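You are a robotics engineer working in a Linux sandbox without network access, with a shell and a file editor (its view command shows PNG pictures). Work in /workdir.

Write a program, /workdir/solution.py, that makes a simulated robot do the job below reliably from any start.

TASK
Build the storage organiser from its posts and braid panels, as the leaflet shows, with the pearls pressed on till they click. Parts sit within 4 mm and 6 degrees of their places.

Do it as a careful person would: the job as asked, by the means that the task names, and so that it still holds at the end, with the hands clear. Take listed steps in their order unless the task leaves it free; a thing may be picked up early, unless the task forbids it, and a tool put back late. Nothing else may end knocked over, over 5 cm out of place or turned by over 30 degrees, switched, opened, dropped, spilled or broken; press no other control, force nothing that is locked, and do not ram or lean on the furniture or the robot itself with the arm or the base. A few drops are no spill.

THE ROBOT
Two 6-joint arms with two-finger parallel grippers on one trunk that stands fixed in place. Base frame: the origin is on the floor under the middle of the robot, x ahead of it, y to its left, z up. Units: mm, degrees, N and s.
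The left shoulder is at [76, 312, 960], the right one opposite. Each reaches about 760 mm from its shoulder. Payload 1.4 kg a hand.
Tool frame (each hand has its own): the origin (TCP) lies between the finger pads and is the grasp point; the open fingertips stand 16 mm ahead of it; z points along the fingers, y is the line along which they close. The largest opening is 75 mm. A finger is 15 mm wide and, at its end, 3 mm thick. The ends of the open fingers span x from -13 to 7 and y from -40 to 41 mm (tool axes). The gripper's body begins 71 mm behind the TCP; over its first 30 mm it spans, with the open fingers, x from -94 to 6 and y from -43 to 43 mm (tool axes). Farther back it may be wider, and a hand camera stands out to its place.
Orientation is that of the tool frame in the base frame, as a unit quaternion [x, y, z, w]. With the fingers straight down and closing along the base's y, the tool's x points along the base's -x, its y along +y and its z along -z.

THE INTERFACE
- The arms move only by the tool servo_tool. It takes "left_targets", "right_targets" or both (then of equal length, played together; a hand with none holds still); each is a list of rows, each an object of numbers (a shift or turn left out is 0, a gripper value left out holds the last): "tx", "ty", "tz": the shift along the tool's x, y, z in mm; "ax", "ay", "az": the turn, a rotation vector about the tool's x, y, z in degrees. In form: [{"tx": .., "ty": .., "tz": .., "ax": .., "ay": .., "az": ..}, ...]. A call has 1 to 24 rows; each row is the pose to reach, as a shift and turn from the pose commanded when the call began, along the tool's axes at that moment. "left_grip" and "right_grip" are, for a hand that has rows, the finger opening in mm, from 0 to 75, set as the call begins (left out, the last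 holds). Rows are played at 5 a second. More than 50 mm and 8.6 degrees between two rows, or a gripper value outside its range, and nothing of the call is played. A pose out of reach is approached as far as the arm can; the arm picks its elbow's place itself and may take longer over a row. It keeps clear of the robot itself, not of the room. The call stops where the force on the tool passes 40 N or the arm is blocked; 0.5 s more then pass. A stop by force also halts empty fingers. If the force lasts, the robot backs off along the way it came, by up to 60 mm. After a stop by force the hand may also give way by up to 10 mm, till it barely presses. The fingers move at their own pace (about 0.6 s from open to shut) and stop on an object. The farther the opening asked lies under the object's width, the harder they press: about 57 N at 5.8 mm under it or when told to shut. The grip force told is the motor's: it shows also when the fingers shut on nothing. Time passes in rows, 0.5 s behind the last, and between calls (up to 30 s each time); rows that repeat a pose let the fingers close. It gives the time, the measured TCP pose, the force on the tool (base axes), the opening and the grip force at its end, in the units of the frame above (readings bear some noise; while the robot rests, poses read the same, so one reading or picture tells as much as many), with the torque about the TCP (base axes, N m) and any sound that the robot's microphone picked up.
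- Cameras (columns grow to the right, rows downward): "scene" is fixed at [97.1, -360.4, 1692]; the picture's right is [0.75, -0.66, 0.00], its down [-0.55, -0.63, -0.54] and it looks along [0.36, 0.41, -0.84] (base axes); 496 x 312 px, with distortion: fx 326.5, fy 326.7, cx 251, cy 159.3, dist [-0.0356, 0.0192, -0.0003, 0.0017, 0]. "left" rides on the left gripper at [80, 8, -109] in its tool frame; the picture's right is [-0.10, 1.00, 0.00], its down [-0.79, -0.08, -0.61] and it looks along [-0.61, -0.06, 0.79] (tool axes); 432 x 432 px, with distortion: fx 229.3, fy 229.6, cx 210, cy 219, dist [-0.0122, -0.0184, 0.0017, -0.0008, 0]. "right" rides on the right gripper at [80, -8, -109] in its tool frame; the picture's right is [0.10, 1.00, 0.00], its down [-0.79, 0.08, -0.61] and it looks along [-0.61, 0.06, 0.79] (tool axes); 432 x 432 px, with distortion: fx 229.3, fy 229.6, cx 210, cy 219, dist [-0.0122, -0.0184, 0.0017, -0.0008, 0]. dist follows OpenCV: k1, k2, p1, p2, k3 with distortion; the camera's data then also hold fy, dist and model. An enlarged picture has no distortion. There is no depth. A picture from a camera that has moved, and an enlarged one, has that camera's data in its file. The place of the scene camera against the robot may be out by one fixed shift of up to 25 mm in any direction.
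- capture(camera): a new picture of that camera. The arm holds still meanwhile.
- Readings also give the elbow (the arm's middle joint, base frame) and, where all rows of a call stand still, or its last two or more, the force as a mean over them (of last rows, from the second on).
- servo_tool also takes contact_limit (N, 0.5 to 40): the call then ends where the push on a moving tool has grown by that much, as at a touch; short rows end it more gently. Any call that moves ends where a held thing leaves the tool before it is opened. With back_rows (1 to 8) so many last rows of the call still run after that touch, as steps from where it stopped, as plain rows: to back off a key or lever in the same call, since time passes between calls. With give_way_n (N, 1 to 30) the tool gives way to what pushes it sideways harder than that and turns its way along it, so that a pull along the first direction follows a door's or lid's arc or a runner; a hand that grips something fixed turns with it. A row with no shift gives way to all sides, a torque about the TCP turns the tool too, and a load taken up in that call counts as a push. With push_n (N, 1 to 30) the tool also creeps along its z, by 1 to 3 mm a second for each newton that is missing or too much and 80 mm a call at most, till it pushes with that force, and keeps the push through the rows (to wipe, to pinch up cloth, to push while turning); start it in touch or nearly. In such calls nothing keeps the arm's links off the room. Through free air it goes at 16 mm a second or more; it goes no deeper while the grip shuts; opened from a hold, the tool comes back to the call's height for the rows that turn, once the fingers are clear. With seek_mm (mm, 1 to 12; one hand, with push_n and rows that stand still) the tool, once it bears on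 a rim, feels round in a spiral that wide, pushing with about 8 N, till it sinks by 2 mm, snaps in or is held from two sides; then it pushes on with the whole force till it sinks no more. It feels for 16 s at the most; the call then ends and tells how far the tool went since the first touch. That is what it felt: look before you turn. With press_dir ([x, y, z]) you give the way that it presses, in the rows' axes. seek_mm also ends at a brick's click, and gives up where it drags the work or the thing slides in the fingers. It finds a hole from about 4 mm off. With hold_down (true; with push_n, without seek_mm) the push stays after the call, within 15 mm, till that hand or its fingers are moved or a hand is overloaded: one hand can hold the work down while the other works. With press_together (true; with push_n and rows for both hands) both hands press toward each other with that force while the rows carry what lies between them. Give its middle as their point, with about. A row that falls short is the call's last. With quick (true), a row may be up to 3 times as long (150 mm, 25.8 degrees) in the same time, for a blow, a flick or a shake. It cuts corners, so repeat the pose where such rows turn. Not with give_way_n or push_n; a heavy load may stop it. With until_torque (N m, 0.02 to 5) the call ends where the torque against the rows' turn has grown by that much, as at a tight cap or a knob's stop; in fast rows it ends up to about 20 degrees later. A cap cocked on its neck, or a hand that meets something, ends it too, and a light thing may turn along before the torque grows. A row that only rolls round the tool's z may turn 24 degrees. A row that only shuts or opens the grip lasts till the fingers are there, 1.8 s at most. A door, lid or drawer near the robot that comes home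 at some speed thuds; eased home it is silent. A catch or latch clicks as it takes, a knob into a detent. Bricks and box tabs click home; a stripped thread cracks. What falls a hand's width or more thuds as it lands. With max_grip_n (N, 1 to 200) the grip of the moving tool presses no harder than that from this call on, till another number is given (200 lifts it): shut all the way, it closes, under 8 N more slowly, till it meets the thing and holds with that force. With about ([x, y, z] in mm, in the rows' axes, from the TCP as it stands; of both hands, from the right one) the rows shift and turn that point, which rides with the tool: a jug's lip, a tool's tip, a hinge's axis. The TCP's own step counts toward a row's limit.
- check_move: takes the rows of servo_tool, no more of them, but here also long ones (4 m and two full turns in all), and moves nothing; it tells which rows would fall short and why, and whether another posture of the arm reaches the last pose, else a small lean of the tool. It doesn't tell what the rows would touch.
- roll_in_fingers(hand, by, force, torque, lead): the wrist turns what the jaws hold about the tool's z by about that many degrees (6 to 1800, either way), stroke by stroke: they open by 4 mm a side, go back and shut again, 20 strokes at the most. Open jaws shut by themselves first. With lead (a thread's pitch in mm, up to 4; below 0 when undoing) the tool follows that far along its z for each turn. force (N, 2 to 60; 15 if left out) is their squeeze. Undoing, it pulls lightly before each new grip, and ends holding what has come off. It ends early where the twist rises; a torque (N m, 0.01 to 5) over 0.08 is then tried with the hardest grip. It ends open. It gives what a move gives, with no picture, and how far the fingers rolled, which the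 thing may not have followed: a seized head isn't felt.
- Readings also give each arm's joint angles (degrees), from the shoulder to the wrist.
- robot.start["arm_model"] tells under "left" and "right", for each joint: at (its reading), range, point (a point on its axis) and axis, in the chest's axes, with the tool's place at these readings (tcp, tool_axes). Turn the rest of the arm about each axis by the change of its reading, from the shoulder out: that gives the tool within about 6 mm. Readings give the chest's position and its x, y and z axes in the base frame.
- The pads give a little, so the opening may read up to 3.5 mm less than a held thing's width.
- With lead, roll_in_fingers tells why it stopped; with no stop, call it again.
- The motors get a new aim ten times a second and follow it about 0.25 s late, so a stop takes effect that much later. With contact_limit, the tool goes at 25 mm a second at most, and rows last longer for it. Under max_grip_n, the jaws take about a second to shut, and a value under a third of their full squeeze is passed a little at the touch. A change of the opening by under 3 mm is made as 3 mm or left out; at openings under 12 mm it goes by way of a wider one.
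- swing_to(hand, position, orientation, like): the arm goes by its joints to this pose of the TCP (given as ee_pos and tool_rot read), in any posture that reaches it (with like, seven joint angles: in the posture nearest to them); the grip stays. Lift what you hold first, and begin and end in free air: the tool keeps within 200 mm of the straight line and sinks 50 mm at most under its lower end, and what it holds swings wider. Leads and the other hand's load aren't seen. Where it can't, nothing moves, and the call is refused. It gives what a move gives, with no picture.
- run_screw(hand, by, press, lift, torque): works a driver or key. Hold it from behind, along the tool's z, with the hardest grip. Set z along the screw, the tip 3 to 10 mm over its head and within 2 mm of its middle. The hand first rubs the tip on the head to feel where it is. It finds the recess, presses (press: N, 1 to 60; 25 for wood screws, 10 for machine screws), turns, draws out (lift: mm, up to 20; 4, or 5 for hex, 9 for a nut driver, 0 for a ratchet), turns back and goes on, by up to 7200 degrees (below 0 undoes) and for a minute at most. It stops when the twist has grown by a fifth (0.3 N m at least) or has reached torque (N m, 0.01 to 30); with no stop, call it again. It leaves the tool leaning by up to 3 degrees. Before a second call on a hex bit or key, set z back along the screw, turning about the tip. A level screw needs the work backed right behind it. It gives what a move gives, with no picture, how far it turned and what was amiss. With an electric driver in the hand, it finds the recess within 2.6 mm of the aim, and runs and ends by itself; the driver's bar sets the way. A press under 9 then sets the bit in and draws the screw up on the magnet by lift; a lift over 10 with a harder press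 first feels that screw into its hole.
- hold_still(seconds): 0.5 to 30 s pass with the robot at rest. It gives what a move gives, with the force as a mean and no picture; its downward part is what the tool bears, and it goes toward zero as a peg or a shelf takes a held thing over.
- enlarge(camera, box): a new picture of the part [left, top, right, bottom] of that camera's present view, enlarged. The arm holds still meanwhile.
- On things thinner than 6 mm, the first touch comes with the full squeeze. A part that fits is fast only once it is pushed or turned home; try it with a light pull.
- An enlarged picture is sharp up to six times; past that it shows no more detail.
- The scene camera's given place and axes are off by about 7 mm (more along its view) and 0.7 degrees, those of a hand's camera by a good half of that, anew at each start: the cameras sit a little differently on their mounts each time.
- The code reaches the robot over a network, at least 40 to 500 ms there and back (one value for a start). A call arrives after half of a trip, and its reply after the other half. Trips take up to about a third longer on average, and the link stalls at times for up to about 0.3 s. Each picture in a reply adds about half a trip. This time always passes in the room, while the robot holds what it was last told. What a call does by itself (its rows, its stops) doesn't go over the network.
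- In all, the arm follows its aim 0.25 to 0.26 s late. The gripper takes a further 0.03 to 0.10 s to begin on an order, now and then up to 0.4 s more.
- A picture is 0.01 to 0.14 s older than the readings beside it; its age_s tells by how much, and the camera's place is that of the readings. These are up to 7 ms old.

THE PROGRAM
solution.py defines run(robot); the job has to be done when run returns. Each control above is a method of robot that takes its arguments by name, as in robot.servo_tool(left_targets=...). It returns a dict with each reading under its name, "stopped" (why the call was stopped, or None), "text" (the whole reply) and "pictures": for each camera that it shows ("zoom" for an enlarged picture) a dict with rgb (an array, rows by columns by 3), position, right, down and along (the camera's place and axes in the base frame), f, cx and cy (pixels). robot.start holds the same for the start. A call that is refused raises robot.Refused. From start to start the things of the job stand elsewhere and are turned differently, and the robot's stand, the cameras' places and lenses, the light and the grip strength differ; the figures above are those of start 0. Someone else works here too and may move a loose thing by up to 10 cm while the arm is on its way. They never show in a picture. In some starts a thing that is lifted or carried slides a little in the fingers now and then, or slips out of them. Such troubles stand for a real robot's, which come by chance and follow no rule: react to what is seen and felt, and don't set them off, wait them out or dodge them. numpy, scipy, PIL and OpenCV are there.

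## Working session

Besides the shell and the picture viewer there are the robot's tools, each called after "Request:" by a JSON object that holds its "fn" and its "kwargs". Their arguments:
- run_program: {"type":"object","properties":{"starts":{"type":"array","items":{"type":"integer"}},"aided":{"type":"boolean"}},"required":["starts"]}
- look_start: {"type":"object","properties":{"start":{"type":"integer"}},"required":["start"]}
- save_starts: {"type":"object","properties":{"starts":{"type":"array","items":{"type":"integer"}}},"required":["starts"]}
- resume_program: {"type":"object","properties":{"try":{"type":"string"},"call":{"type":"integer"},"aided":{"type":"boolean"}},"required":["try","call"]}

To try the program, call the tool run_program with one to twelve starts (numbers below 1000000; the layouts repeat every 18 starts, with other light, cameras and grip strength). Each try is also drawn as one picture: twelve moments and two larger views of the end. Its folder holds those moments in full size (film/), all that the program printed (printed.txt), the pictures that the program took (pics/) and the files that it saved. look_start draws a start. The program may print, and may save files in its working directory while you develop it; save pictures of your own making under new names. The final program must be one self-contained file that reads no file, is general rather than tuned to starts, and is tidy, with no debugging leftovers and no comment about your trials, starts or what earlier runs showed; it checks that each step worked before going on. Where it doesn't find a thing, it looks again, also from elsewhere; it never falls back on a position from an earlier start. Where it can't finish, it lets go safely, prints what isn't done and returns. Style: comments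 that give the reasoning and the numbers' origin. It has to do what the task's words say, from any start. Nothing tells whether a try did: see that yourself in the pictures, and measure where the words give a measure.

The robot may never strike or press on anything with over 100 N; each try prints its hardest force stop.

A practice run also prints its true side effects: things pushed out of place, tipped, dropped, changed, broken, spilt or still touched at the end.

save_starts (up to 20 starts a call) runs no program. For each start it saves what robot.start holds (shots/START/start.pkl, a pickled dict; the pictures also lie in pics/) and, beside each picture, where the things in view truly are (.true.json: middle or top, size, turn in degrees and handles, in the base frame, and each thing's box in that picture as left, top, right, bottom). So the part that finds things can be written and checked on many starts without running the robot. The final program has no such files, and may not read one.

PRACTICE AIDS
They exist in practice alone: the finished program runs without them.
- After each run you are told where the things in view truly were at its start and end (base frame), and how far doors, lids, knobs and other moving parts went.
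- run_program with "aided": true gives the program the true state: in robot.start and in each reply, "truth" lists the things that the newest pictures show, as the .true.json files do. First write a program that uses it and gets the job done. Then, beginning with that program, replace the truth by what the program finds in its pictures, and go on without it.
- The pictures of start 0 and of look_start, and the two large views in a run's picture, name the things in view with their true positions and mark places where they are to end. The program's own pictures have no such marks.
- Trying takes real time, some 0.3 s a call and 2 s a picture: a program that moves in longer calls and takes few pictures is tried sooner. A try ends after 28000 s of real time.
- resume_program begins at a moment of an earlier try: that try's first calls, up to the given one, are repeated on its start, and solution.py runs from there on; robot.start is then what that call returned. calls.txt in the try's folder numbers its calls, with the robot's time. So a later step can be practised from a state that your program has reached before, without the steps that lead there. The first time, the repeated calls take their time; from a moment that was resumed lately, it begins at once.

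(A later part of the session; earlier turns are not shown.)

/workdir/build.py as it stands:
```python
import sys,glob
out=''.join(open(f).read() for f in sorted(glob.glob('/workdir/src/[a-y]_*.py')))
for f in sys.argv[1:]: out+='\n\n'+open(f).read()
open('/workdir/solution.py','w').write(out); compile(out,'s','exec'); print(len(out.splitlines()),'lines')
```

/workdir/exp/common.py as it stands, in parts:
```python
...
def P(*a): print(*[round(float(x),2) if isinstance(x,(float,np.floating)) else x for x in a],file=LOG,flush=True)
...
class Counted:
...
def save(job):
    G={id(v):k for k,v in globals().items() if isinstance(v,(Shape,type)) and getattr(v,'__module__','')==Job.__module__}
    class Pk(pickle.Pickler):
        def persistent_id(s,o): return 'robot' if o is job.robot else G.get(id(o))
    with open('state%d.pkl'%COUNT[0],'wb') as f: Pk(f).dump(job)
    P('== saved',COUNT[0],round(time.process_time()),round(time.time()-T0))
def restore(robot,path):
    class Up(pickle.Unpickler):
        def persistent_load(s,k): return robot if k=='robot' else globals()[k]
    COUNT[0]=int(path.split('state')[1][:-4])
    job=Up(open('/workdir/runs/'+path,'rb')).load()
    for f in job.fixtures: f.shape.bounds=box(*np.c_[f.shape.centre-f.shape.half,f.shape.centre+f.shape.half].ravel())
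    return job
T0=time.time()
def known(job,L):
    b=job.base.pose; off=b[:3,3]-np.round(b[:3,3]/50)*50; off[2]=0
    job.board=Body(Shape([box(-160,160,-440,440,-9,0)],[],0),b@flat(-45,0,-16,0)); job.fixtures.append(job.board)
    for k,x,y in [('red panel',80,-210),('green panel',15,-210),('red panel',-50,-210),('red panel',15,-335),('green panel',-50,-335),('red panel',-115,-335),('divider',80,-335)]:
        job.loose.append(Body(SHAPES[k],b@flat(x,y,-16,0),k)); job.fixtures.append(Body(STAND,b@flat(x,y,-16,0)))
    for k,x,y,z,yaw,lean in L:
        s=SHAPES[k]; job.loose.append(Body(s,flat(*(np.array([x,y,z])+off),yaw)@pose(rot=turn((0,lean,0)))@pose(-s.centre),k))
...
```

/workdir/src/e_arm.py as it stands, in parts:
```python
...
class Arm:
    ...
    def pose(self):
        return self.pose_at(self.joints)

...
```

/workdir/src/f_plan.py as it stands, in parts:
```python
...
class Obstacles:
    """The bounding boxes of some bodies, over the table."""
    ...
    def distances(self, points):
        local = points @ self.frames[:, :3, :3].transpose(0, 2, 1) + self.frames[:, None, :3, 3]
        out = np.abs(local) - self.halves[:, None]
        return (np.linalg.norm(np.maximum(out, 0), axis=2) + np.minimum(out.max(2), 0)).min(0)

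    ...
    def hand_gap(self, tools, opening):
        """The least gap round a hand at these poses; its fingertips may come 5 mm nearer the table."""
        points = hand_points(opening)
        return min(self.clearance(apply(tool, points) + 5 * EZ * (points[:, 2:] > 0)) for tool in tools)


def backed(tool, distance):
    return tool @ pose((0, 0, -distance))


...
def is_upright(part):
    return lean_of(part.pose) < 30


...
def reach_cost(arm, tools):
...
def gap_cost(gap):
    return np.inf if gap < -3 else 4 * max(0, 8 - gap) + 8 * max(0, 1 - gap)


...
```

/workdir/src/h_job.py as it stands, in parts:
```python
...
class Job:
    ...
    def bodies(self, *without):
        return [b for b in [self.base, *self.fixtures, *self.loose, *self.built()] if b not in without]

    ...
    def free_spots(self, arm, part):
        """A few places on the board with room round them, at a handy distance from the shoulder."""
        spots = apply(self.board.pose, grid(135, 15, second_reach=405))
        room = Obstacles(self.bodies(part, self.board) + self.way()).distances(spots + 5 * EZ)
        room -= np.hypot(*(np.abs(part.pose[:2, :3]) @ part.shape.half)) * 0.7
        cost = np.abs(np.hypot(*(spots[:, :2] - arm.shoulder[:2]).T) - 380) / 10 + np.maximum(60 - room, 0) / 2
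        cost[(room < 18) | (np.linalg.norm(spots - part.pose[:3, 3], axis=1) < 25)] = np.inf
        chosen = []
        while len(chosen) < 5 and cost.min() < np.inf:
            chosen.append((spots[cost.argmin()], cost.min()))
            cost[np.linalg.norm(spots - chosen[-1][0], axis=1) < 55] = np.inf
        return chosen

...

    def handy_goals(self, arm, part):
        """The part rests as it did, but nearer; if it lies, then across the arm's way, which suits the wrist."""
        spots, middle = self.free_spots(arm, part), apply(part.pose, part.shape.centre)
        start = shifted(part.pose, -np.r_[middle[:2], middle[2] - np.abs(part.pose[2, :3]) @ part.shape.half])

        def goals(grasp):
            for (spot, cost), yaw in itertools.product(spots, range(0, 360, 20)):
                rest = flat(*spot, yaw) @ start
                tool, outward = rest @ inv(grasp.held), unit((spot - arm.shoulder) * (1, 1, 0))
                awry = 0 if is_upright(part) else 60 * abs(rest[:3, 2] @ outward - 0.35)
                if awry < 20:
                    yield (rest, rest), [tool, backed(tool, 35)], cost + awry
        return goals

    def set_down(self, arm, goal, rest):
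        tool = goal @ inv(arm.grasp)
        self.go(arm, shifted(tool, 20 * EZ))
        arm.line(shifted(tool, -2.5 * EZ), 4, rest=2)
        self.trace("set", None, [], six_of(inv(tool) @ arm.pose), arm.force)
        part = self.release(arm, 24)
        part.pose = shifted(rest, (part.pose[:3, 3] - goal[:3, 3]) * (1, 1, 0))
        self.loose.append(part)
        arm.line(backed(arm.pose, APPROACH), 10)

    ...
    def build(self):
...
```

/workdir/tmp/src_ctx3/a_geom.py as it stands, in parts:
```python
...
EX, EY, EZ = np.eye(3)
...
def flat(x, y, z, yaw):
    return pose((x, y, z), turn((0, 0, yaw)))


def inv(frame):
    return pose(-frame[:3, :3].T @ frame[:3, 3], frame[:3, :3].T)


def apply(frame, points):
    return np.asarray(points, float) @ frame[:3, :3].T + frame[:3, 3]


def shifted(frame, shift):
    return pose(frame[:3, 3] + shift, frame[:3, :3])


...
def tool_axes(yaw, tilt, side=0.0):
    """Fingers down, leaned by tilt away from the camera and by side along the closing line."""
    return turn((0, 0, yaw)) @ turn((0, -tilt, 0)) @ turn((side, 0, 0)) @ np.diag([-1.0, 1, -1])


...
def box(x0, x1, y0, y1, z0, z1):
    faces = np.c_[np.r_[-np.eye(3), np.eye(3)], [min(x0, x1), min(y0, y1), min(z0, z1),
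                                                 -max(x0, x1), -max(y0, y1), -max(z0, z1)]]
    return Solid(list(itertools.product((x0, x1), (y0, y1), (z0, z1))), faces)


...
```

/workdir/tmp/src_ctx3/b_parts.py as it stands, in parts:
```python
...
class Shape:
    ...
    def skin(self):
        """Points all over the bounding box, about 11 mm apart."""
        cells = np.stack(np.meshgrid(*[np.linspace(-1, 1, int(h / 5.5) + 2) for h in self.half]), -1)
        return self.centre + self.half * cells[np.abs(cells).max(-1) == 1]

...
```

```bash
cd /workdir; python3 - <<'E'
p='src/h_job.py'; s=open(p).read()
a=s.index('    def handy_goals'); b=s.index('    def set_down')
s=s[:a]+'''    def handy_goals(self, arm, part):
        """The part rests as it did, but nearer. If it lies, then so that a hand that leans back can take it."""
        obstacles, middle, rests = Obstacles(self.bodies(part)), apply(part.pose, part.shape.centre), []
        start = shifted(part.pose, (np.abs(part.pose[2, :3]) @ part.shape.half) * EZ - middle)
        for (spot, cost), yaw in itertools.product(self.free_spots(arm, part), range(0, 360, 20)):
            rest = flat(*spot, yaw) @ start
            if not is_upright(part):
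                tool = pose(apply(rest, 0.65 * part.shape.height * EZ),
                            tool_axes(np.degrees(np.arctan2(rest[1, 2], rest[0, 2])), -35))
                tools = [backed(tool, distance) for distance in (6, APPROACH)]
                cost += reach_cost(arm, tools) + gap_cost(obstacles.hand_gap(tools, 40))
            if cost < np.inf:
                rests.append((rest, cost + gap_cost(obstacles.distances(apply(rest, part.shape.skin()) + 9 * EZ).min() + 2)))

        def goals(grasp):
            for rest, cost in rests:
                tool = rest @ inv(grasp.held)
                yield (rest, rest), [tool, backed(tool, 35)], cost
        return goals

'''+s[b:]
s=s.replace("rests.append((rest, cost + gap_cost(obstacles.distances(apply(rest, part.shape.skin()) + 9 * EZ).min() + 2)))","rests.append((rest, cost))")
s=s.replace("room -= np.hypot(*(np.abs(part.pose[:2, :3]) @ part.shape.half)) * 0.7","room -= np.hypot(*part.shape.half[:2]) if is_upright(part) else part.shape.half[2]").replace("cost[(room < 18) | (np.linalg.norm(spots - part.pose[:3, 3], axis=1) < 25)] = np.inf","cost[room < 12] = np.inf")
open(p,'w').write(s)
E
cat > exp/main.py <<'E'
cv2.setNumThreads(1)
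RESUME=None
def run(robot):
    job=restore(Counted(robot),RESUME) if RESUME else Job(Counted(robot))
    if RESUME: job.survey=lambda: None
    step=Job.step
    def logged(self):
        if not self.pending:
            s=self.__dict__.pop('survey',None); save(self)
            if s: self.survey=s
        step(self)
    Job.step=logged
    try: job.build(); print('done',job.setbacks,COUNT[0],round(time.process_time()))
    except (Stuck,Trouble) as e: print('STUCK',e,COUNT[0]); P('STUCK',e)
    P('END',[pl.kind for pl in job.places if not pl.part])
E
python3 - <<'E'
p='/workdir/exp/common.py'; s=open(p).read()
s=s[:s.index('def known(')].replace("    for f in job.fixtures: f.shape.bounds=box(*np.c_[f.shape.centre-f.shape.half,f.shape.centre+f.shape.half].ravel())\n","")
open(p,'w').write(s)
E
timeout 100 python3 tmp/dry.py 4 2>&1 | head -12; python3 build.py exp/common.py exp/main.py
```

```text
4 [502. 100.] []
   dark post [368. 504. 788.] 0 left insert_post cost 2 tilt 14 skew 0 [-50.   0.] 0s
   light post [388. 198. 791.] 0 left insert_post cost 2 tilt 19 skew 0 [ 50. 100.] 0s
   slide [367.  70.]
   light post [484. 487. 792.] 0 left insert_post cost 0 tilt 19 skew 0 [  50. -100.] 2s
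   light post [373. 459. 791.] 0 left insert_post cost 0 tilt 20 skew 0 [ -50. -100.] 2s
   dark post [701. 460. 749.] 89 left set_down cost 65 tilt 45 skew 0 [303. 522.] 2s
   dark post [324. 506. 762.] 89 left insert_post cost 26 tilt 25 skew 0 [50.  0.] 2s
   light post [673. 388. 751.] 90 left set_down cost 71 tilt 45 skew 12 [298. 506.] 1s
   light post [324. 491. 762.] 90 left insert_post cost 30 tilt 35 skew 0 [-50. 100.] 1s
   red panel [ 584. -110.  780.] 2 right insert_panel cost 29 tilt 19 skew 14 [ 50. -50.] 1s
   red panel [ 524. -235.  780.] 0 right insert_panel cost 0 tilt 18 skew 0 [-50.  50.] 0s
2080 lines
```

Request:
{"fn": "run_program", "kwargs": {"starts": [0,4,8,15]}}

```text
start 0: the program crashed; ended at 1293 s after 665 calls; force stops 1, the hardest at 44 N; side effects: og post is still touched; picture: runs/022_start0/film.png
truly, at the start (base frame, mm): organiser base middle [500.0, 0.0, 757.0], turned -90.0 degrees; corner post middle [550.0, 411.0, 792.0], turned 36.0 degrees; corner post middle [649.0, 318.0, 783.0], turned -102.0 degrees; dark post middle [426.0, 285.0, 788.0], turned -13.0 degrees; dark post middle [504.0, 392.0, 788.0], turned -25.0 degrees; corner post middle [331.0, 265.0, 792.0], turned 146.0 degrees; corner post middle [611.0, 387.0, 792.0], turned 40.0 degrees; braid panel middle [580.0, -210.0, 780.0], turned -90.0 degrees; braid panel middle [515.0, -335.0, 780.0], turned -90.0 degrees; braid panel middle [450.0, -210.0, 780.0], turned -90.0 degrees; braid panel middle [385.0, -335.0, 780.0], turned -90.0 degrees; braid panel middle [450.0, -335.0, 780.0], turned -90.0 degrees; braid panel middle [515.0, -210.0, 780.0], turned -90.0 degrees; handle divider middle [580.0, -335.0, 803.0],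 turned -90.0 degrees; pearl finial middle [441.0, 429.0, 761.0], turned 15.0 degrees; pearl finial middle [501.0, 348.0, 761.0], turned 123.0 degrees
truly, at the end (base frame, mm): organiser base middle [349.0, 17.0, 757.0], turned -98.0 degrees; corner post middle [413.0, 109.0, 796.0], turned -8.0 degrees; corner post middle [450.0, -89.0, 760.0], turned 13.0 degrees; dark post middle [398.0, 10.0, 792.0], turned -98.0 degrees; dark post middle [300.0, 24.0, 792.0], turned -98.0 degrees; corner post middle [331.0, 265.0, 792.0], turned 146.0 degrees; corner post middle [249.0, -264.0, 1315.0], turned 1.0 degrees; braid panel middle [580.0, -210.0, 780.0], turned -90.0 degrees; braid panel middle [515.0, -335.0, 780.0], turned -90.0 degrees; braid panel middle [449.0, -210.0, 780.0], turned -90.0 degrees; braid panel middle [385.0, -335.0, 780.0], turned -90.0 degrees; braid panel middle [450.0, -335.0, 780.0], turned -90.0 degrees; braid panel middle [515.0, -210.0, 780.0], turned -90.0 degrees; handle divider middle [580.0, -335.0, 803.0], turned -90.0 degrees; pearl finial middle [441.0, 430.0, 761.0], turned 15.0 degrees; pearl finial middle [501.0, 347.0, 761.0], turned 123.0 degrees
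Traceback (most recent call last):
  File "solution.py", line 2078, in run
    try: job.build(); print('done',job.setbacks,COUNT[0],round(time.process_time()))
         ~~~~~~~~~^^
  File "solution.py", line 2014, in build
    self.step()
    ~~~~~~~~~^^
  File "solution.py", line 2076, in logged
    step(self)
    ~~~~^^^^^^
  File "solution.py", line 1973, in step
    self.pending()
    ~~~~~~~~~~~~^^
  File "solution.py", line 1645, in insert_post
    self.go(arm, leaned(2, -16, 9) @ inv(arm.grasp))
    ~~~~~~~^^^^^^^^^^^^^^^^^^^^^^^^^^^^^^^^^^^^^^^^^
  File "solution.py", line 1515, in go
    arm.follow(across, rest=1 if down else 3, grip=opening)
    ~~~~~~~~~~^^^^^^^^^^^^^^^^^^^^^^^^^^^^^^^^^^^^^^^^^^^^^
  File "solution.py", line 842, in follow
    self.play(commands + commands[-1:] * rest, **options)
    ~~~~~~~~~^^^^^^^^^^^^^^^^^^^^^^^^^^^^^^^^^^^^^^^^^^^^
  File "solution.py", line 825, in play
    self.note(self.robot.servo_tool(**{self.name + "_targets": rows}, **options))
              ~~~~~~~~~~~~~~~~~~~~~^^^^^^^^^^^^^^^^^^^^^^^^^^^^^^^^^^^^^^^^^^^^^
  File "solution.py", line 2046, in g
    COUNT[0]+=1; r=f(**k)
                   ~^^^^^
Refused: row 1 steps farther than a row can; nothing moved

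start 4: the program crashed; ended at 1743 s after 905 calls; force stops 0; side effects: none; picture: runs/022_start4/film.png
truly, at the start (base frame, mm): organiser base middle [500.0, 100.0, 757.0], turned -90.0 degrees; corner post middle [386.0, 199.0, 792.0], turned 54.0 degrees; corner post middle [371.0, 458.0, 792.0], turned 79.0 degrees; dark post middle [367.0, 503.0, 788.0], turned -141.0 degrees; dark post middle [698.0, 459.0, 751.0], turned 113.0 degrees; corner post middle [672.0, 388.0, 751.0], turned -140.0 degrees; corner post middle [482.0, 487.0, 792.0], turned 49.0 degrees; braid panel middle [580.0, -110.0, 780.0], turned -90.0 degrees; braid panel middle [515.0, -235.0, 780.0], turned -90.0 degrees; braid panel middle [450.0, -110.0, 780.0], turned -90.0 degrees; braid panel middle [385.0, -235.0, 780.0], turned -90.0 degrees; braid panel middle [450.0, -235.0, 780.0], turned -90.0 degrees; braid panel middle [515.0, -110.0, 780.0], turned -90.0 degrees; handle divider middle [580.0, -235.0, 803.0], turned -90.0 degrees; pearl finial middle [302.0, 329.0, 761.0], turned -178.0 degrees; pearl finial middle [399.0, 267.0, 761.0], turned -122.0 degrees
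truly, at the end (base frame, mm): organiser base middle [387.0, 10.0, 757.0], turned -115.0 degrees; corner post middle [271.0, -10.0, 783.0], turned -79.0 degrees; corner post middle [351.0, -32.0, 776.0], turned -90.0 degrees; dark post middle [342.0, 31.0, 792.0], turned -23.0 degrees; dark post middle [487.0, 167.0, 760.0], turned 37.0 degrees; corner post middle [334.0, 219.0, 792.0], turned -174.0 degrees; corner post middle [432.0, 179.0, 760.0], turned 5.0 degrees; braid panel middle [296.0, 82.0, 756.0], turned -81.0 degrees; braid panel middle [323.0, 173.0, 780.0], turned -85.0 degrees; braid panel middle [434.0, 82.0, 796.0], turned -83.0 degrees; braid panel middle [385.0, -235.0, 780.0], turned -90.0 degrees; braid panel middle [450.0, -235.0, 780.0], turned -90.0 degrees; braid panel middle [515.0, -110.0, 780.0], turned -90.0 degrees; handle divider middle [580.0, -235.0, 803.0], turned -90.0 degrees; pearl finial middle [303.0, 329.0, 761.0], turned -178.0 degrees; pearl finial middle [400.0, 268.0, 761.0], turned -122.0 degrees
Traceback (most recent call last):
  File "solution.py", line 2078, in run
    try: job.build(); print('done',job.setbacks,COUNT[0],round(time.process_time()))
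         ~~~~~~~~~^^
  File "solution.py", line 2014, in build
    self.step()
    ~~~~~~~~~^^
  File "solution.py", line 2076, in logged
    step(self)
    ~~~~^^^^^^
  File "solution.py", line 1991, in step
    self.advance([part for part in self.loose if any(part.kind == place.kind for place in places)], places)
    ~~~~~~~~~~~~^^^^^^^^^^^^^^^^^^^^^^^^^^^^^^^^^^^^^^^^^^^^^^^^^^^^^^^^^^^^^^^^^^^^^^^^^^^^^^^^^^^^^^^^^^^
  File "solution.py", line 1959, in advance
    self.watch(arm, grasp)
    ~~~~~~~~~~^^^^^^^^^^^^
  File "solution.py", line 1716, in watch
    self.go(arm, backed(grasp.tool, APPROACH), grasp.opening)
    ~~~~~~~^^^^^^^^^^^^^^^^^^^^^^^^^^^^^^^^^^^^^^^^^^^^^^^^^^
  File "solution.py", line 1515, in go
    arm.follow(across, rest=1 if down else 3, grip=opening)
    ~~~~~~~~~~^^^^^^^^^^^^^^^^^^^^^^^^^^^^^^^^^^^^^^^^^^^^^
  File "solution.py", line 842, in follow
    self.play(commands + commands[-1:] * rest, **options)
    ~~~~~~~~~^^^^^^^^^^^^^^^^^^^^^^^^^^^^^^^^^^^^^^^^^^^^
  File "solution.py", line 825, in play
    self.note(self.robot.servo_tool(**{self.name + "_targets": rows}, **options))
              ~~~~~~~~~~~~~~~~~~~~~^^^^^^^^^^^^^^^^^^^^^^^^^^^^^^^^^^^^^^^^^^^^^
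  File "solution.py", line 2046, in g
    COUNT[0]+=1; r=f(**k)
                   ~^^^^^
Refused: row 7 steps farther than a row can; nothing moved

start 8: the program ran to its end; ended at 204 s after 159 calls; force stops 1, the hardest at 44 N; side effects: og base is still touched; picture: runs/022_start8/film.png
truly, at the start (base frame, mm): organiser base middle [500.0, 50.0, 757.0], turned -90.0 degrees; corner post middle [451.0, 444.0, 792.0], turned -8.0 degrees; corner post middle [400.0, 387.0, 792.0], turned 95.0 degrees; dark post middle [531.0, 416.0, 788.0], turned -155.0 degrees; dark post middle [409.0, 244.0, 788.0], turned 170.0 degrees; corner post middle [597.0, 453.0, 792.0], turned 90.0 degrees; corner post middle [326.0, 151.0, 792.0], turned -96.0 degrees; braid panel middle [580.0, -160.0, 780.0], turned -90.0 degrees; braid panel middle [515.0, -285.0, 780.0], turned -90.0 degrees; braid panel middle [450.0, -160.0, 780.0], turned -90.0 degrees; braid panel middle [385.0, -285.0, 780.0], turned -90.0 degrees; braid panel middle [450.0, -285.0, 780.0], turned -90.0 degrees; braid panel middle [515.0, -160.0, 780.0], turned -90.0 degrees; handle divider middle [580.0, -285.0, 803.0], turned -90.0 degrees; pearl finial middle [396.0, 105.0, 761.0], turned -52.0 degrees; pearl finial middle [342.0, 336.0, 761.0], turned 119.0 degrees
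truly, at the end (base frame, mm): organiser base middle [500.0, 50.0, 757.0], turned -90.0 degrees; corner post middle [451.0, 444.0, 792.0], turned -8.0 degrees; corner post middle [400.0, 387.0, 792.0], turned 95.0 degrees; dark post middle [450.0, 50.0, 792.0], turned 180.0 degrees; dark post middle [409.0, 244.0, 788.0], turned 170.0 degrees; corner post middle [597.0, 453.0, 792.0], turned 90.0 degrees; corner post middle [326.0, 151.0, 792.0], turned -96.0 degrees; braid panel middle [580.0, -160.0, 780.0], turned -90.0 degrees; braid panel middle [515.0, -285.0, 780.0], turned -90.0 degrees; braid panel middle [450.0, -160.0, 780.0], turned -90.0 degrees; braid panel middle [385.0, -285.0, 780.0], turned -90.0 degrees; braid panel middle [450.0, -285.0, 780.0], turned -90.0 degrees; braid panel middle [515.0, -160.0, 780.0], turned -90.0 degrees; handle divider middle [580.0, -285.0, 803.0], turned -90.0 degrees; pearl finial middle [396.0, 105.0, 761.0], turned -52.0 degrees; pearl finial middle [342.0, 336.0, 761.0], turned 119.0 degrees
STUCK the left arm was stopped: stopped in row 8 (left hand): the force on the tool passed its limit at 44 N (the readings are from after the stop); the commanded pose is now the measured one 159

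start 15: the program ran to its end; ended at 1206 s after 689 calls; force stops 0; side effects: none; picture: runs/022_start15/film.png
truly, at the start (base frame, mm): organiser base middle [550.0, 0.0, 757.0], turned -90.0 degrees; corner post middle [691.0, 250.0, 783.0], turned -116.0 degrees; corner post middle [497.0, 374.0, 792.0], turned -48.0 degrees; dark post middle [395.0, 151.0, 788.0], turned -117.0 degrees; dark post middle [494.0, 263.0, 788.0], turned -66.0 degrees; corner post middle [377.0, 199.0, 792.0], turned 27.0 degrees; braid panel middle [630.0, -210.0, 780.0], turned -90.0 degrees; braid panel middle [565.0, -335.0, 780.0], turned -90.0 degrees; braid panel middle [500.0, -210.0, 780.0], turned -90.0 degrees; braid panel middle [435.0, -335.0, 780.0], turned -90.0 degrees; braid panel middle [500.0, -335.0, 780.0], turned -90.0 degrees; braid panel middle [565.0, -210.0, 780.0], turned -90.0 degrees; handle divider middle [630.0, -335.0, 803.0], turned -90.0 degrees; pearl finial middle [418.0, 53.0, 761.0], turned 104.0 degrees; pearl finial middle [505.0, 316.0, 761.0], turned -9.0 degrees; pearl finial middle [416.0, 329.0, 761.0], turned -74.0 degrees
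truly, at the end (base frame, mm): organiser base middle [425.0, -15.0, 757.0], turned -91.0 degrees; corner post middle [474.0, -116.0, 796.0], turned 179.0 degrees; corner post middle [477.0, 84.0, 796.0], turned 89.0 degrees; dark post middle [475.0, -16.0, 792.0], turned -89.0 degrees; dark post middle [375.0, -14.0, 792.0], turned -91.0 degrees; corner post middle [474.0, 36.0, 776.0], turned -66.0 degrees; corner post middle [377.0, 199.0, 792.0], turned 27.0 degrees; braid panel middle [630.0, -211.0, 780.0], turned -90.0 degrees; braid panel middle [565.0, -335.0, 780.0], turned -90.0 degrees; braid panel middle [500.0, -210.0, 780.0], turned -90.0 degrees; braid panel middle [435.0, -335.0, 780.0], turned -90.0 degrees; braid panel middle [500.0, -335.0, 780.0], turned -90.0 degrees; braid panel middle [565.0, -210.0, 780.0], turned -90.0 degrees; handle divider middle [630.0, -336.0, 803.0], turned -90.0 degrees; pearl finial middle [585.0, 385.0, 761.0], turned -136.0 degrees; pearl finial middle [447.0, 242.0, 764.0], turned 31.0 degrees
STUCK not to be found: light post, light post 689
```

```bash
cd /workdir; cat > tmp/lg.sh <<'E'
#!/bin/bash
# compact log view: lg.sh run start from to
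awk -v a=${3:-0} -v b=${4:-99999} '{n=($1=="!")?$2:$1} n+0>=a && n+0<=b && $1!="=="' runs/$1_start$2/log.txt | tr -s ' ' | sed 's/\[ /[/g; s/np.float64//g' | cut -c1-${W:-190}
E
chmod +x tmp/lg.sh; tmp/lg.sh 022 8 90; echo; tmp/lg.sh 022 0 90 420
```

```text
 91 refind 0.88 189 [-0.6 2.9 0.6 0. -0.1 -0.1]
 94 took dark post 21.1 [-0.5 0.9 0.2 -0.1 0. 0.2]
 99 inspect [[1.0, 135.0], [0.89, 185.0]] [0.4 1.7 0.1 -0.1 -0.1 0.3]
 101 inspect [[1.0, 20.0], [0.99, 112.0]] [0.5 0. -0.2 0.1 0.1 0. ]
 104 post [[-0.9 0.4 0.1]] 1.45 0.31 0.31 [-2.7 1.5 11.9]
 107 inspect [[1.0, 21.0], [0.99, 114.0]] [-0.3 -0.2 0. -0. -0. -0. ]
 109 post [[0.6 -0.1 0.1]] 1.66 -0.18 -0.18 [-3.4 1.6 8.6]
 112 inspect [[1.0, 21.0], [0.99, 114.0]] [0.2 0.1 -0. 0. 0. -0. ]
 114 post [[0.3 -0.3 0.1]] 1.31 0.15 0.15 [-2.7 1.3 11.2]
 117 inspect [[1.0, 21.0], [1.0, 115.0]] [0.2 0. -0. -0. 0. 0. ]
 119 post [[0.5 0.1 0.1]] 1.32 -0.07 -0.07 [-2.9 1.5 8.8]
 122 inspect [[1.0, 22.0], [0.99, 111.0]] [-0.2 0.1 -0.3 0. -0. 0. ]
 124 post [[0.5 0.3 0.1]] 1.37 -0.2 -0.2 [-2. 0.1 11.2]
 125 TROUBLE the post does not go into its hole
 129 inspect [[1.0, 135.0], [0.84, 174.0]] [-0.3 -0.1 0.6 -0.1 -0.1 -0. ]
 131 inspect [[1.0, 18.0], [1.0, 115.0]] [0.2 -0.4 -0.4 0.1 0.1 -0.1]
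 135 post [[0.1 1. 0.1]] 1.81 0.16 0.16 [-3.6 3. 10.6]
 138 inspect [[1.0, 16.0], [1.0, 117.0]] [0.3 0.2 0.1 -0. 0. 0. ]
 141 post [[-0.6 -0.2 0.1]] 2.21 4.94 10.55 [1.2 -1.1 9. ]
 144 PLAN pearl [397. 105. 760.] 88 left set_down cost 28 tilt 45 skew 0 [323. 245.]
 148 refind 0.98 92 [-1.7 0.4 0.5 -0. -0.1 0. ]
 151 took pearl 0.0 [-73.2 -77.5 -88.8 14. 26.4 30.8]
 151 TROUBLE the fingers did not get the pearl
 ! 159 servo_tool ['stops so far: 1, the hardest at 44 N', 'stopped in row 8 (left hand): the force on the tool passed its limit at 44 N (the readings are from after the stop); the commanded

 91 refind 0.96 261 [-2.4 1.7 1.1 0.4 -0.7 0.7]
 94 took dark post 21.2 [1.6 0.8 0.6 -0.3 0. 0.3]
 99 inspect [[1.0, 140.0], [0.91, 176.0]] [-0.1 2.5 0.2 -0.1 -0. 0.2]
 101 inspect [[1.0, 21.0], [0.99, 107.0]] [0.8 -0.2 -0.2 0.1 0. -0. ]
 104 post [[-0.4 0.3 0. ]] 1.32 0.12 0.12 [-3.6 1.4 8.2]
 107 inspect [[1.0, 21.0], [0.99, 107.0]] [-0.2 0. -0. -0. 0. -0. ]
 111 post [[-0.8 1. 0. ]] 5.7 7.03 11.0 [-2.7 3.1 6.6]
 116 inspect [[1.0, 118.0], [0.92, 210.0]] [-0.2 0.2 0.2 -0.1 0. -0. ]
 129 inspect [[1.0, 120.0], [0.93, 213.0]] [1.2 -0.4 1.1 -0.1 -0.1 0.2]
 129 PLAN light post [653. 320. 782.] 0 left insert_post cost 8 tilt 29 skew 0 [50. -100.]
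 133 refind 0.95 280 [0.3 4.4 2.2 -0.2 -0.1 0.7]
 136 took light post 21.2 [-0.3 -0.5 -1.1 0. -0. -0.1]
 141 inspect [[0.98, 55.0], [0.0, 0.0], [0.85, 194.0]] [2.2 2. -0.8 0.2 0. 0.1]
 143 inspect [[1.0, 18.0], [0.0, 0.0], [0.98, 115.0]] [0.7 -0.6 -0.2 -0.1 0. -0. ]
 146 post [[-0.3 0. 0. ]] 2.03 0.27 0.27 [-2.7 3.9 6. ]
 149 inspect [[1.0, 20.0], [0.0, 0.0], [0.98, 117.0]] [0.1 -0.5 -0.9 0. 0. -0.3]
 152 post [[0.2 0.4 0. ]] 0.59 -0.75 -0.75 [-3. 4.2 7.3]
 155 inspect [[1.0, 20.0], [0.0, 0.0], [0.98, 116.0]] [-0.5 0.3 0.6 -0. -0. 0.2]
 157 post [[0.6 -0.9 0. ]] 1.23 0.09 0.09 [-3.7 2.3 5.2]
 160 inspect [[1.0, 20.0], [0.0, 0.0], [0.97, 115.0]] [0. -0.1 -0.2 0. -0. 0.1]
 162 post [[0.8 -0.4 0. ]] 0.51 -0.16 -0.16 [-2.8 3.6 7.7]
 165 inspect [[1.0, 21.0], [0.0, 0.0], [0.97, 113.0]] [0. -0.3 -0.1 0. 0. -0. ]
 167 post [[-0.4 -0.2 0. ]] 0.95 -0.14 -0.14 [-3. 3. 7.2]
 168 TROUBLE the post does not go into its hole
 172 inspect [[0.95, 53.0], [0.0, 0.0], [0.87, 198.0]] [-0.1 1. 0.8 0.1 -0. 0. ]
 174 inspect [[1.0, 19.0], [0.0, 0.0], [0.97, 113.0]] [0.5 -0.5 -0.8 -0.1 0. -0.2]
 178 post [[-0.1 -0.1 0. ]] 1.14 0.16 0.16 [-1.9 3.9 7.9]
 181 inspect [[1.0, 19.0], [0.0, 0.0], [0.96, 112.0]] [0.4 -1. -0.6 0. 0. -0.1]
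 184 post [[0. 0.5 0. ]] 0.42 -0.47 -0.47 [-1.3 2.8 8.8]
 187 inspect [[1.0, 21.0], [0.0, 0.0], [0.97, 114.0]] [0. 0.2 -0.1 -0. 0. -0.1]
 189 post [[0.3 -0.8 0. ]] 0.07 -0.78 -0.78 [-2.5 3.8 8.8]
 192 inspect [[1.0, 18.0], [0.0, 0.0], [0.98, 117.0]] [0.3 0.6 0.7 -0. -0. -0.2]
 194 post [[-0.8 0.4 0. ]] 0.75 -0.05 -0.05 [-2.8 4.4 8.3]
 197 inspect [[1.0, 20.0], [0.0, 0.0], [0.98, 117.0]] [-0.3 -0.2 -0.3 0. 0. 0.1]
 199 post [[0.5 -0.1 0. ]] 0.7 -0.03 -0.03 [-2.9 3.5 8.5]
 200 TROUBLE the post does not go into its hole
 204 inspect [[0.98, 55.0], [0.0, 0.0], [0.86, 195.0]] [-0.6 1. 0.9 0.1 0. 0.4]
 206 inspect [[1.0, 20.0], [0.0, 0.0], [0.99, 118.0]] [0.3 -1.4 -1. -0.1 -0. -0.2]
 209 post [[-0.5 0.2 0. ]] 0.53 -0.45 -0.45 [-3.8 3.5 7.9]
 212 inspect [[1.0, 20.0], [0.0, 0.0], [0.98, 116.0]] [-0.5 0.3 0.5 -0. -0. 0.3]
 215 post [[0.2 0.1 0. ]] 1.28 0.1 0.1 [-3.9 2.8 8. ]
 218 inspect [[1.0, 22.0], [0.0, 0.0], [0.99, 116.0]] [0.2 0.3 -0.2 0. -0. -0.1]
 223 post [[0.3 0.9 0. ]] 1.34 0.06 0.06 [-2.8 3.3 8.7]
 226 inspect [[1.0, 19.0], [0.0, 0.0], [0.99, 118.0]] [0.4 -0.8 -0.1 0. 0. -0.1]
 229 post [[1. -0.7 0. ]] 0.65 -0.3 -0.3 [-0.9 0.5 9.1]
 232 inspect [[1.0, 19.0], [0.0, 0.0], [0.94, 112.0]] [0.3 0.3 0. -0. 0. -0.2]
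 234 post [[0.6 0.2 0. ]] 0.94 -0.26 -0.26 [-0.4 0.5 8.4]
 235 TROUBLE the post does not go into its hole
 251 found [] ['light post']
 264 found [] ['light post']
 276 found [('light post', [560.0, 429.0, 800.0], 1)] []
 276 PLAN light post [615. 389. 791.] 0 left insert_post cost 6 tilt 25 skew 0 [50. -100.]
 279 refind 0.97 284 [-1.6 3.3 1.5 0.4 -0.6 0.6]
 282 took light post 21.3 [-0.2 0.3 -1. 0.1 -0.1 0.1]
 288 inspect [[0.59, 33.0], [0.0, 0.0], [0.72, 158.0]] [-4.6 -2.4 -3.9 0. 0. -0.9]
 291 inspect [[0.43, 10.0], [0.0, 0.0], [0.72, 78.0]] [-1.6 2. 3. 0. -0. -0. ]
 296 post [[0.6 -0.2 0. ]] 2.54 2.49 2.49 [-2.1 3.3 4.1]
 301 inspect [[0.17, 2.0], [0.0, 0.0], [0.73, 85.0]] [-0.2 1.1 1.4 -0. -0. -0. ]
 305 post [[-0.6 0.3 0. ]] 2.95 3.02 3.02 [-3.4 4.2 2.6]
 308 inspect [[0.44, 8.0], [0.0, 0.0], [0.82, 94.0]] [0.1 1.9 0.1 0. -0. -0.2]
 312 post [[-0.9 0.3 0. ]] 4.23 5.44 11.08 [-3.1 5. 3.6]
 315 PLAN light post [560. 429. 800.] 1 left insert_post cost 23 tilt 19 skew 12 [50. 100.]
 320 refind 0.51 91 [13. 10.3 3.5 0.8 0.3 3.7]
 324 took light post 0.0 [-0.8 1.3 0.7 -0.1 0. -0.2]
 324 TROUBLE the fingers did not get the light post
 339 found [] ['light post']
 351 found [] ['light post']
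 363 found [('light post', [568.0, 459.0, 758.0], 89)] []
 363 PLAN light post [553. 413. 792.] 0 left insert_post cost 0 tilt 19 skew 0 [50. 100.]
 366 refind 0.96 282 [-1.7 1.7 0.5 0.4 -0.6 0.2]
 369 took light post 21.3 [-0.7 0.7 -0.2 -0.2 0.1 -0.1]
 374 inspect [[0.27, 15.0], [0.0, 0.0], [0.0, 0.0], [0.91, 198.0]] [-0.4 -6.2 -2.6 0. 0.1 -0.9]
 376 inspect [[0.63, 12.0], [0.0, 0.0], [0.0, 0.0], [0.98, 112.0]] [-2. -0.8 2.1 -0. -0. -0.1]
 379 post [[-0.7 -0.7 0. ]] 2.24 2.29 2.29 [-2.7 0.2 10.8]
 382 inspect [[0.59, 10.0], [0.0, 0.0], [0.0, 0.0], [1.0, 116.0]] [-0.6 0.5 0.1 0. -0. -0.3]
 384 post [[0.4 -0.8 0. ]] 1.1 -0.06 -0.06 [-1.1 0.4 14.8]
 387 inspect [[0.88, 14.0], [0.0, 0.0], [0.0, 0.0], [0.99, 115.0]] [-3.3 -3.6 1.3 0. -0. -1. ]
 390 post [[0.8 0.7 0. ]] 4.26 3.0 3.0 [-2.5 1.3 6.2]
 393 inspect [[1.0, 22.0], [0.0, 0.0], [0.0, 0.0], [1.0, 114.0]] [-2.1 1.2 -0.9 -0. -0. -1.6]
 396 post [[0.9 -0.9 0. ]] 1.29 0.04 0.04 [-2.7 0.9 14.7]
 399 inspect [[1.0, 15.0], [0.0, 0.0], [0.0, 0.0], [1.0, 114.0]] [-0.8 0.6 -0.1 -0. 0. -0.7]
 402 post [[0.2 -0.3 0. ]] 1.1 -0.12 -0.12 [-2.2 1.6 14.7]
 403 TROUBLE the post does not go into its hole
 407 inspect [[1.0, 55.0], [0.0, 0.0], [0.0, 0.0], [0.96, 211.0]] [-5.5 2.1 0.7 0.1 0.1 -2.4]
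 409 inspect [[1.0, 22.0], [0.0, 0.0], [0.0, 0.0], [1.0, 112.0]] [0.5 0.1 -0.5 -0.1 -0.1 -0.1]
 412 post [[-0.1 -0.9 0. ]] 1.63 0.24 0.24 [-2.7 0.4 12.5]
 415 inspect [[1.0, 17.0], [0.0, 0.0], [0.0, 0.0], [0.98, 113.0]] [0.6 -0. 0.1 -0. -0. 0.1]
 417 post [[0. -0.5 0. ]] 1.46 0.44 0.44 [-2.9 1.6 13.8]
 420 inspect [[1.0, 22.0], [0.0, 0.0], [0.0, 0.0], [1.0, 114.0]] [-0.2 -0.1 -0.2 -0. 0. 0. ]
```

```bash
cd /workdir; ls; wc -l src/* exp/common.py exp/main.py; cat build.py
```

```text
build.py
exp
head.py
kin0.py
kin1.py
lib.py
mont.py
pics
runs
shots
solution.py
src
start0
tmp
vis0.py
   134 src/a_geom.py
   164 src/b_parts.py
   281 src/c_vision.py
   182 src/d_kin.py
   142 src/e_arm.py
   163 src/f_plan.py
   264 src/g_find.py
   692 src/h_job.py
    39 exp/common.py
    15 exp/main.py
  2076 total
import sys,glob
out=''.join(open(f).read() for f in sorted(glob.glob('/workdir/src/[a-y]_*.py')))
for f in sys.argv[1:]: out+='\n\n'+open(f).read()
open('/workdir/solution.py','w').write(out); compile(out,'s','exec'); print(len(out.splitlines()),'lines')
```

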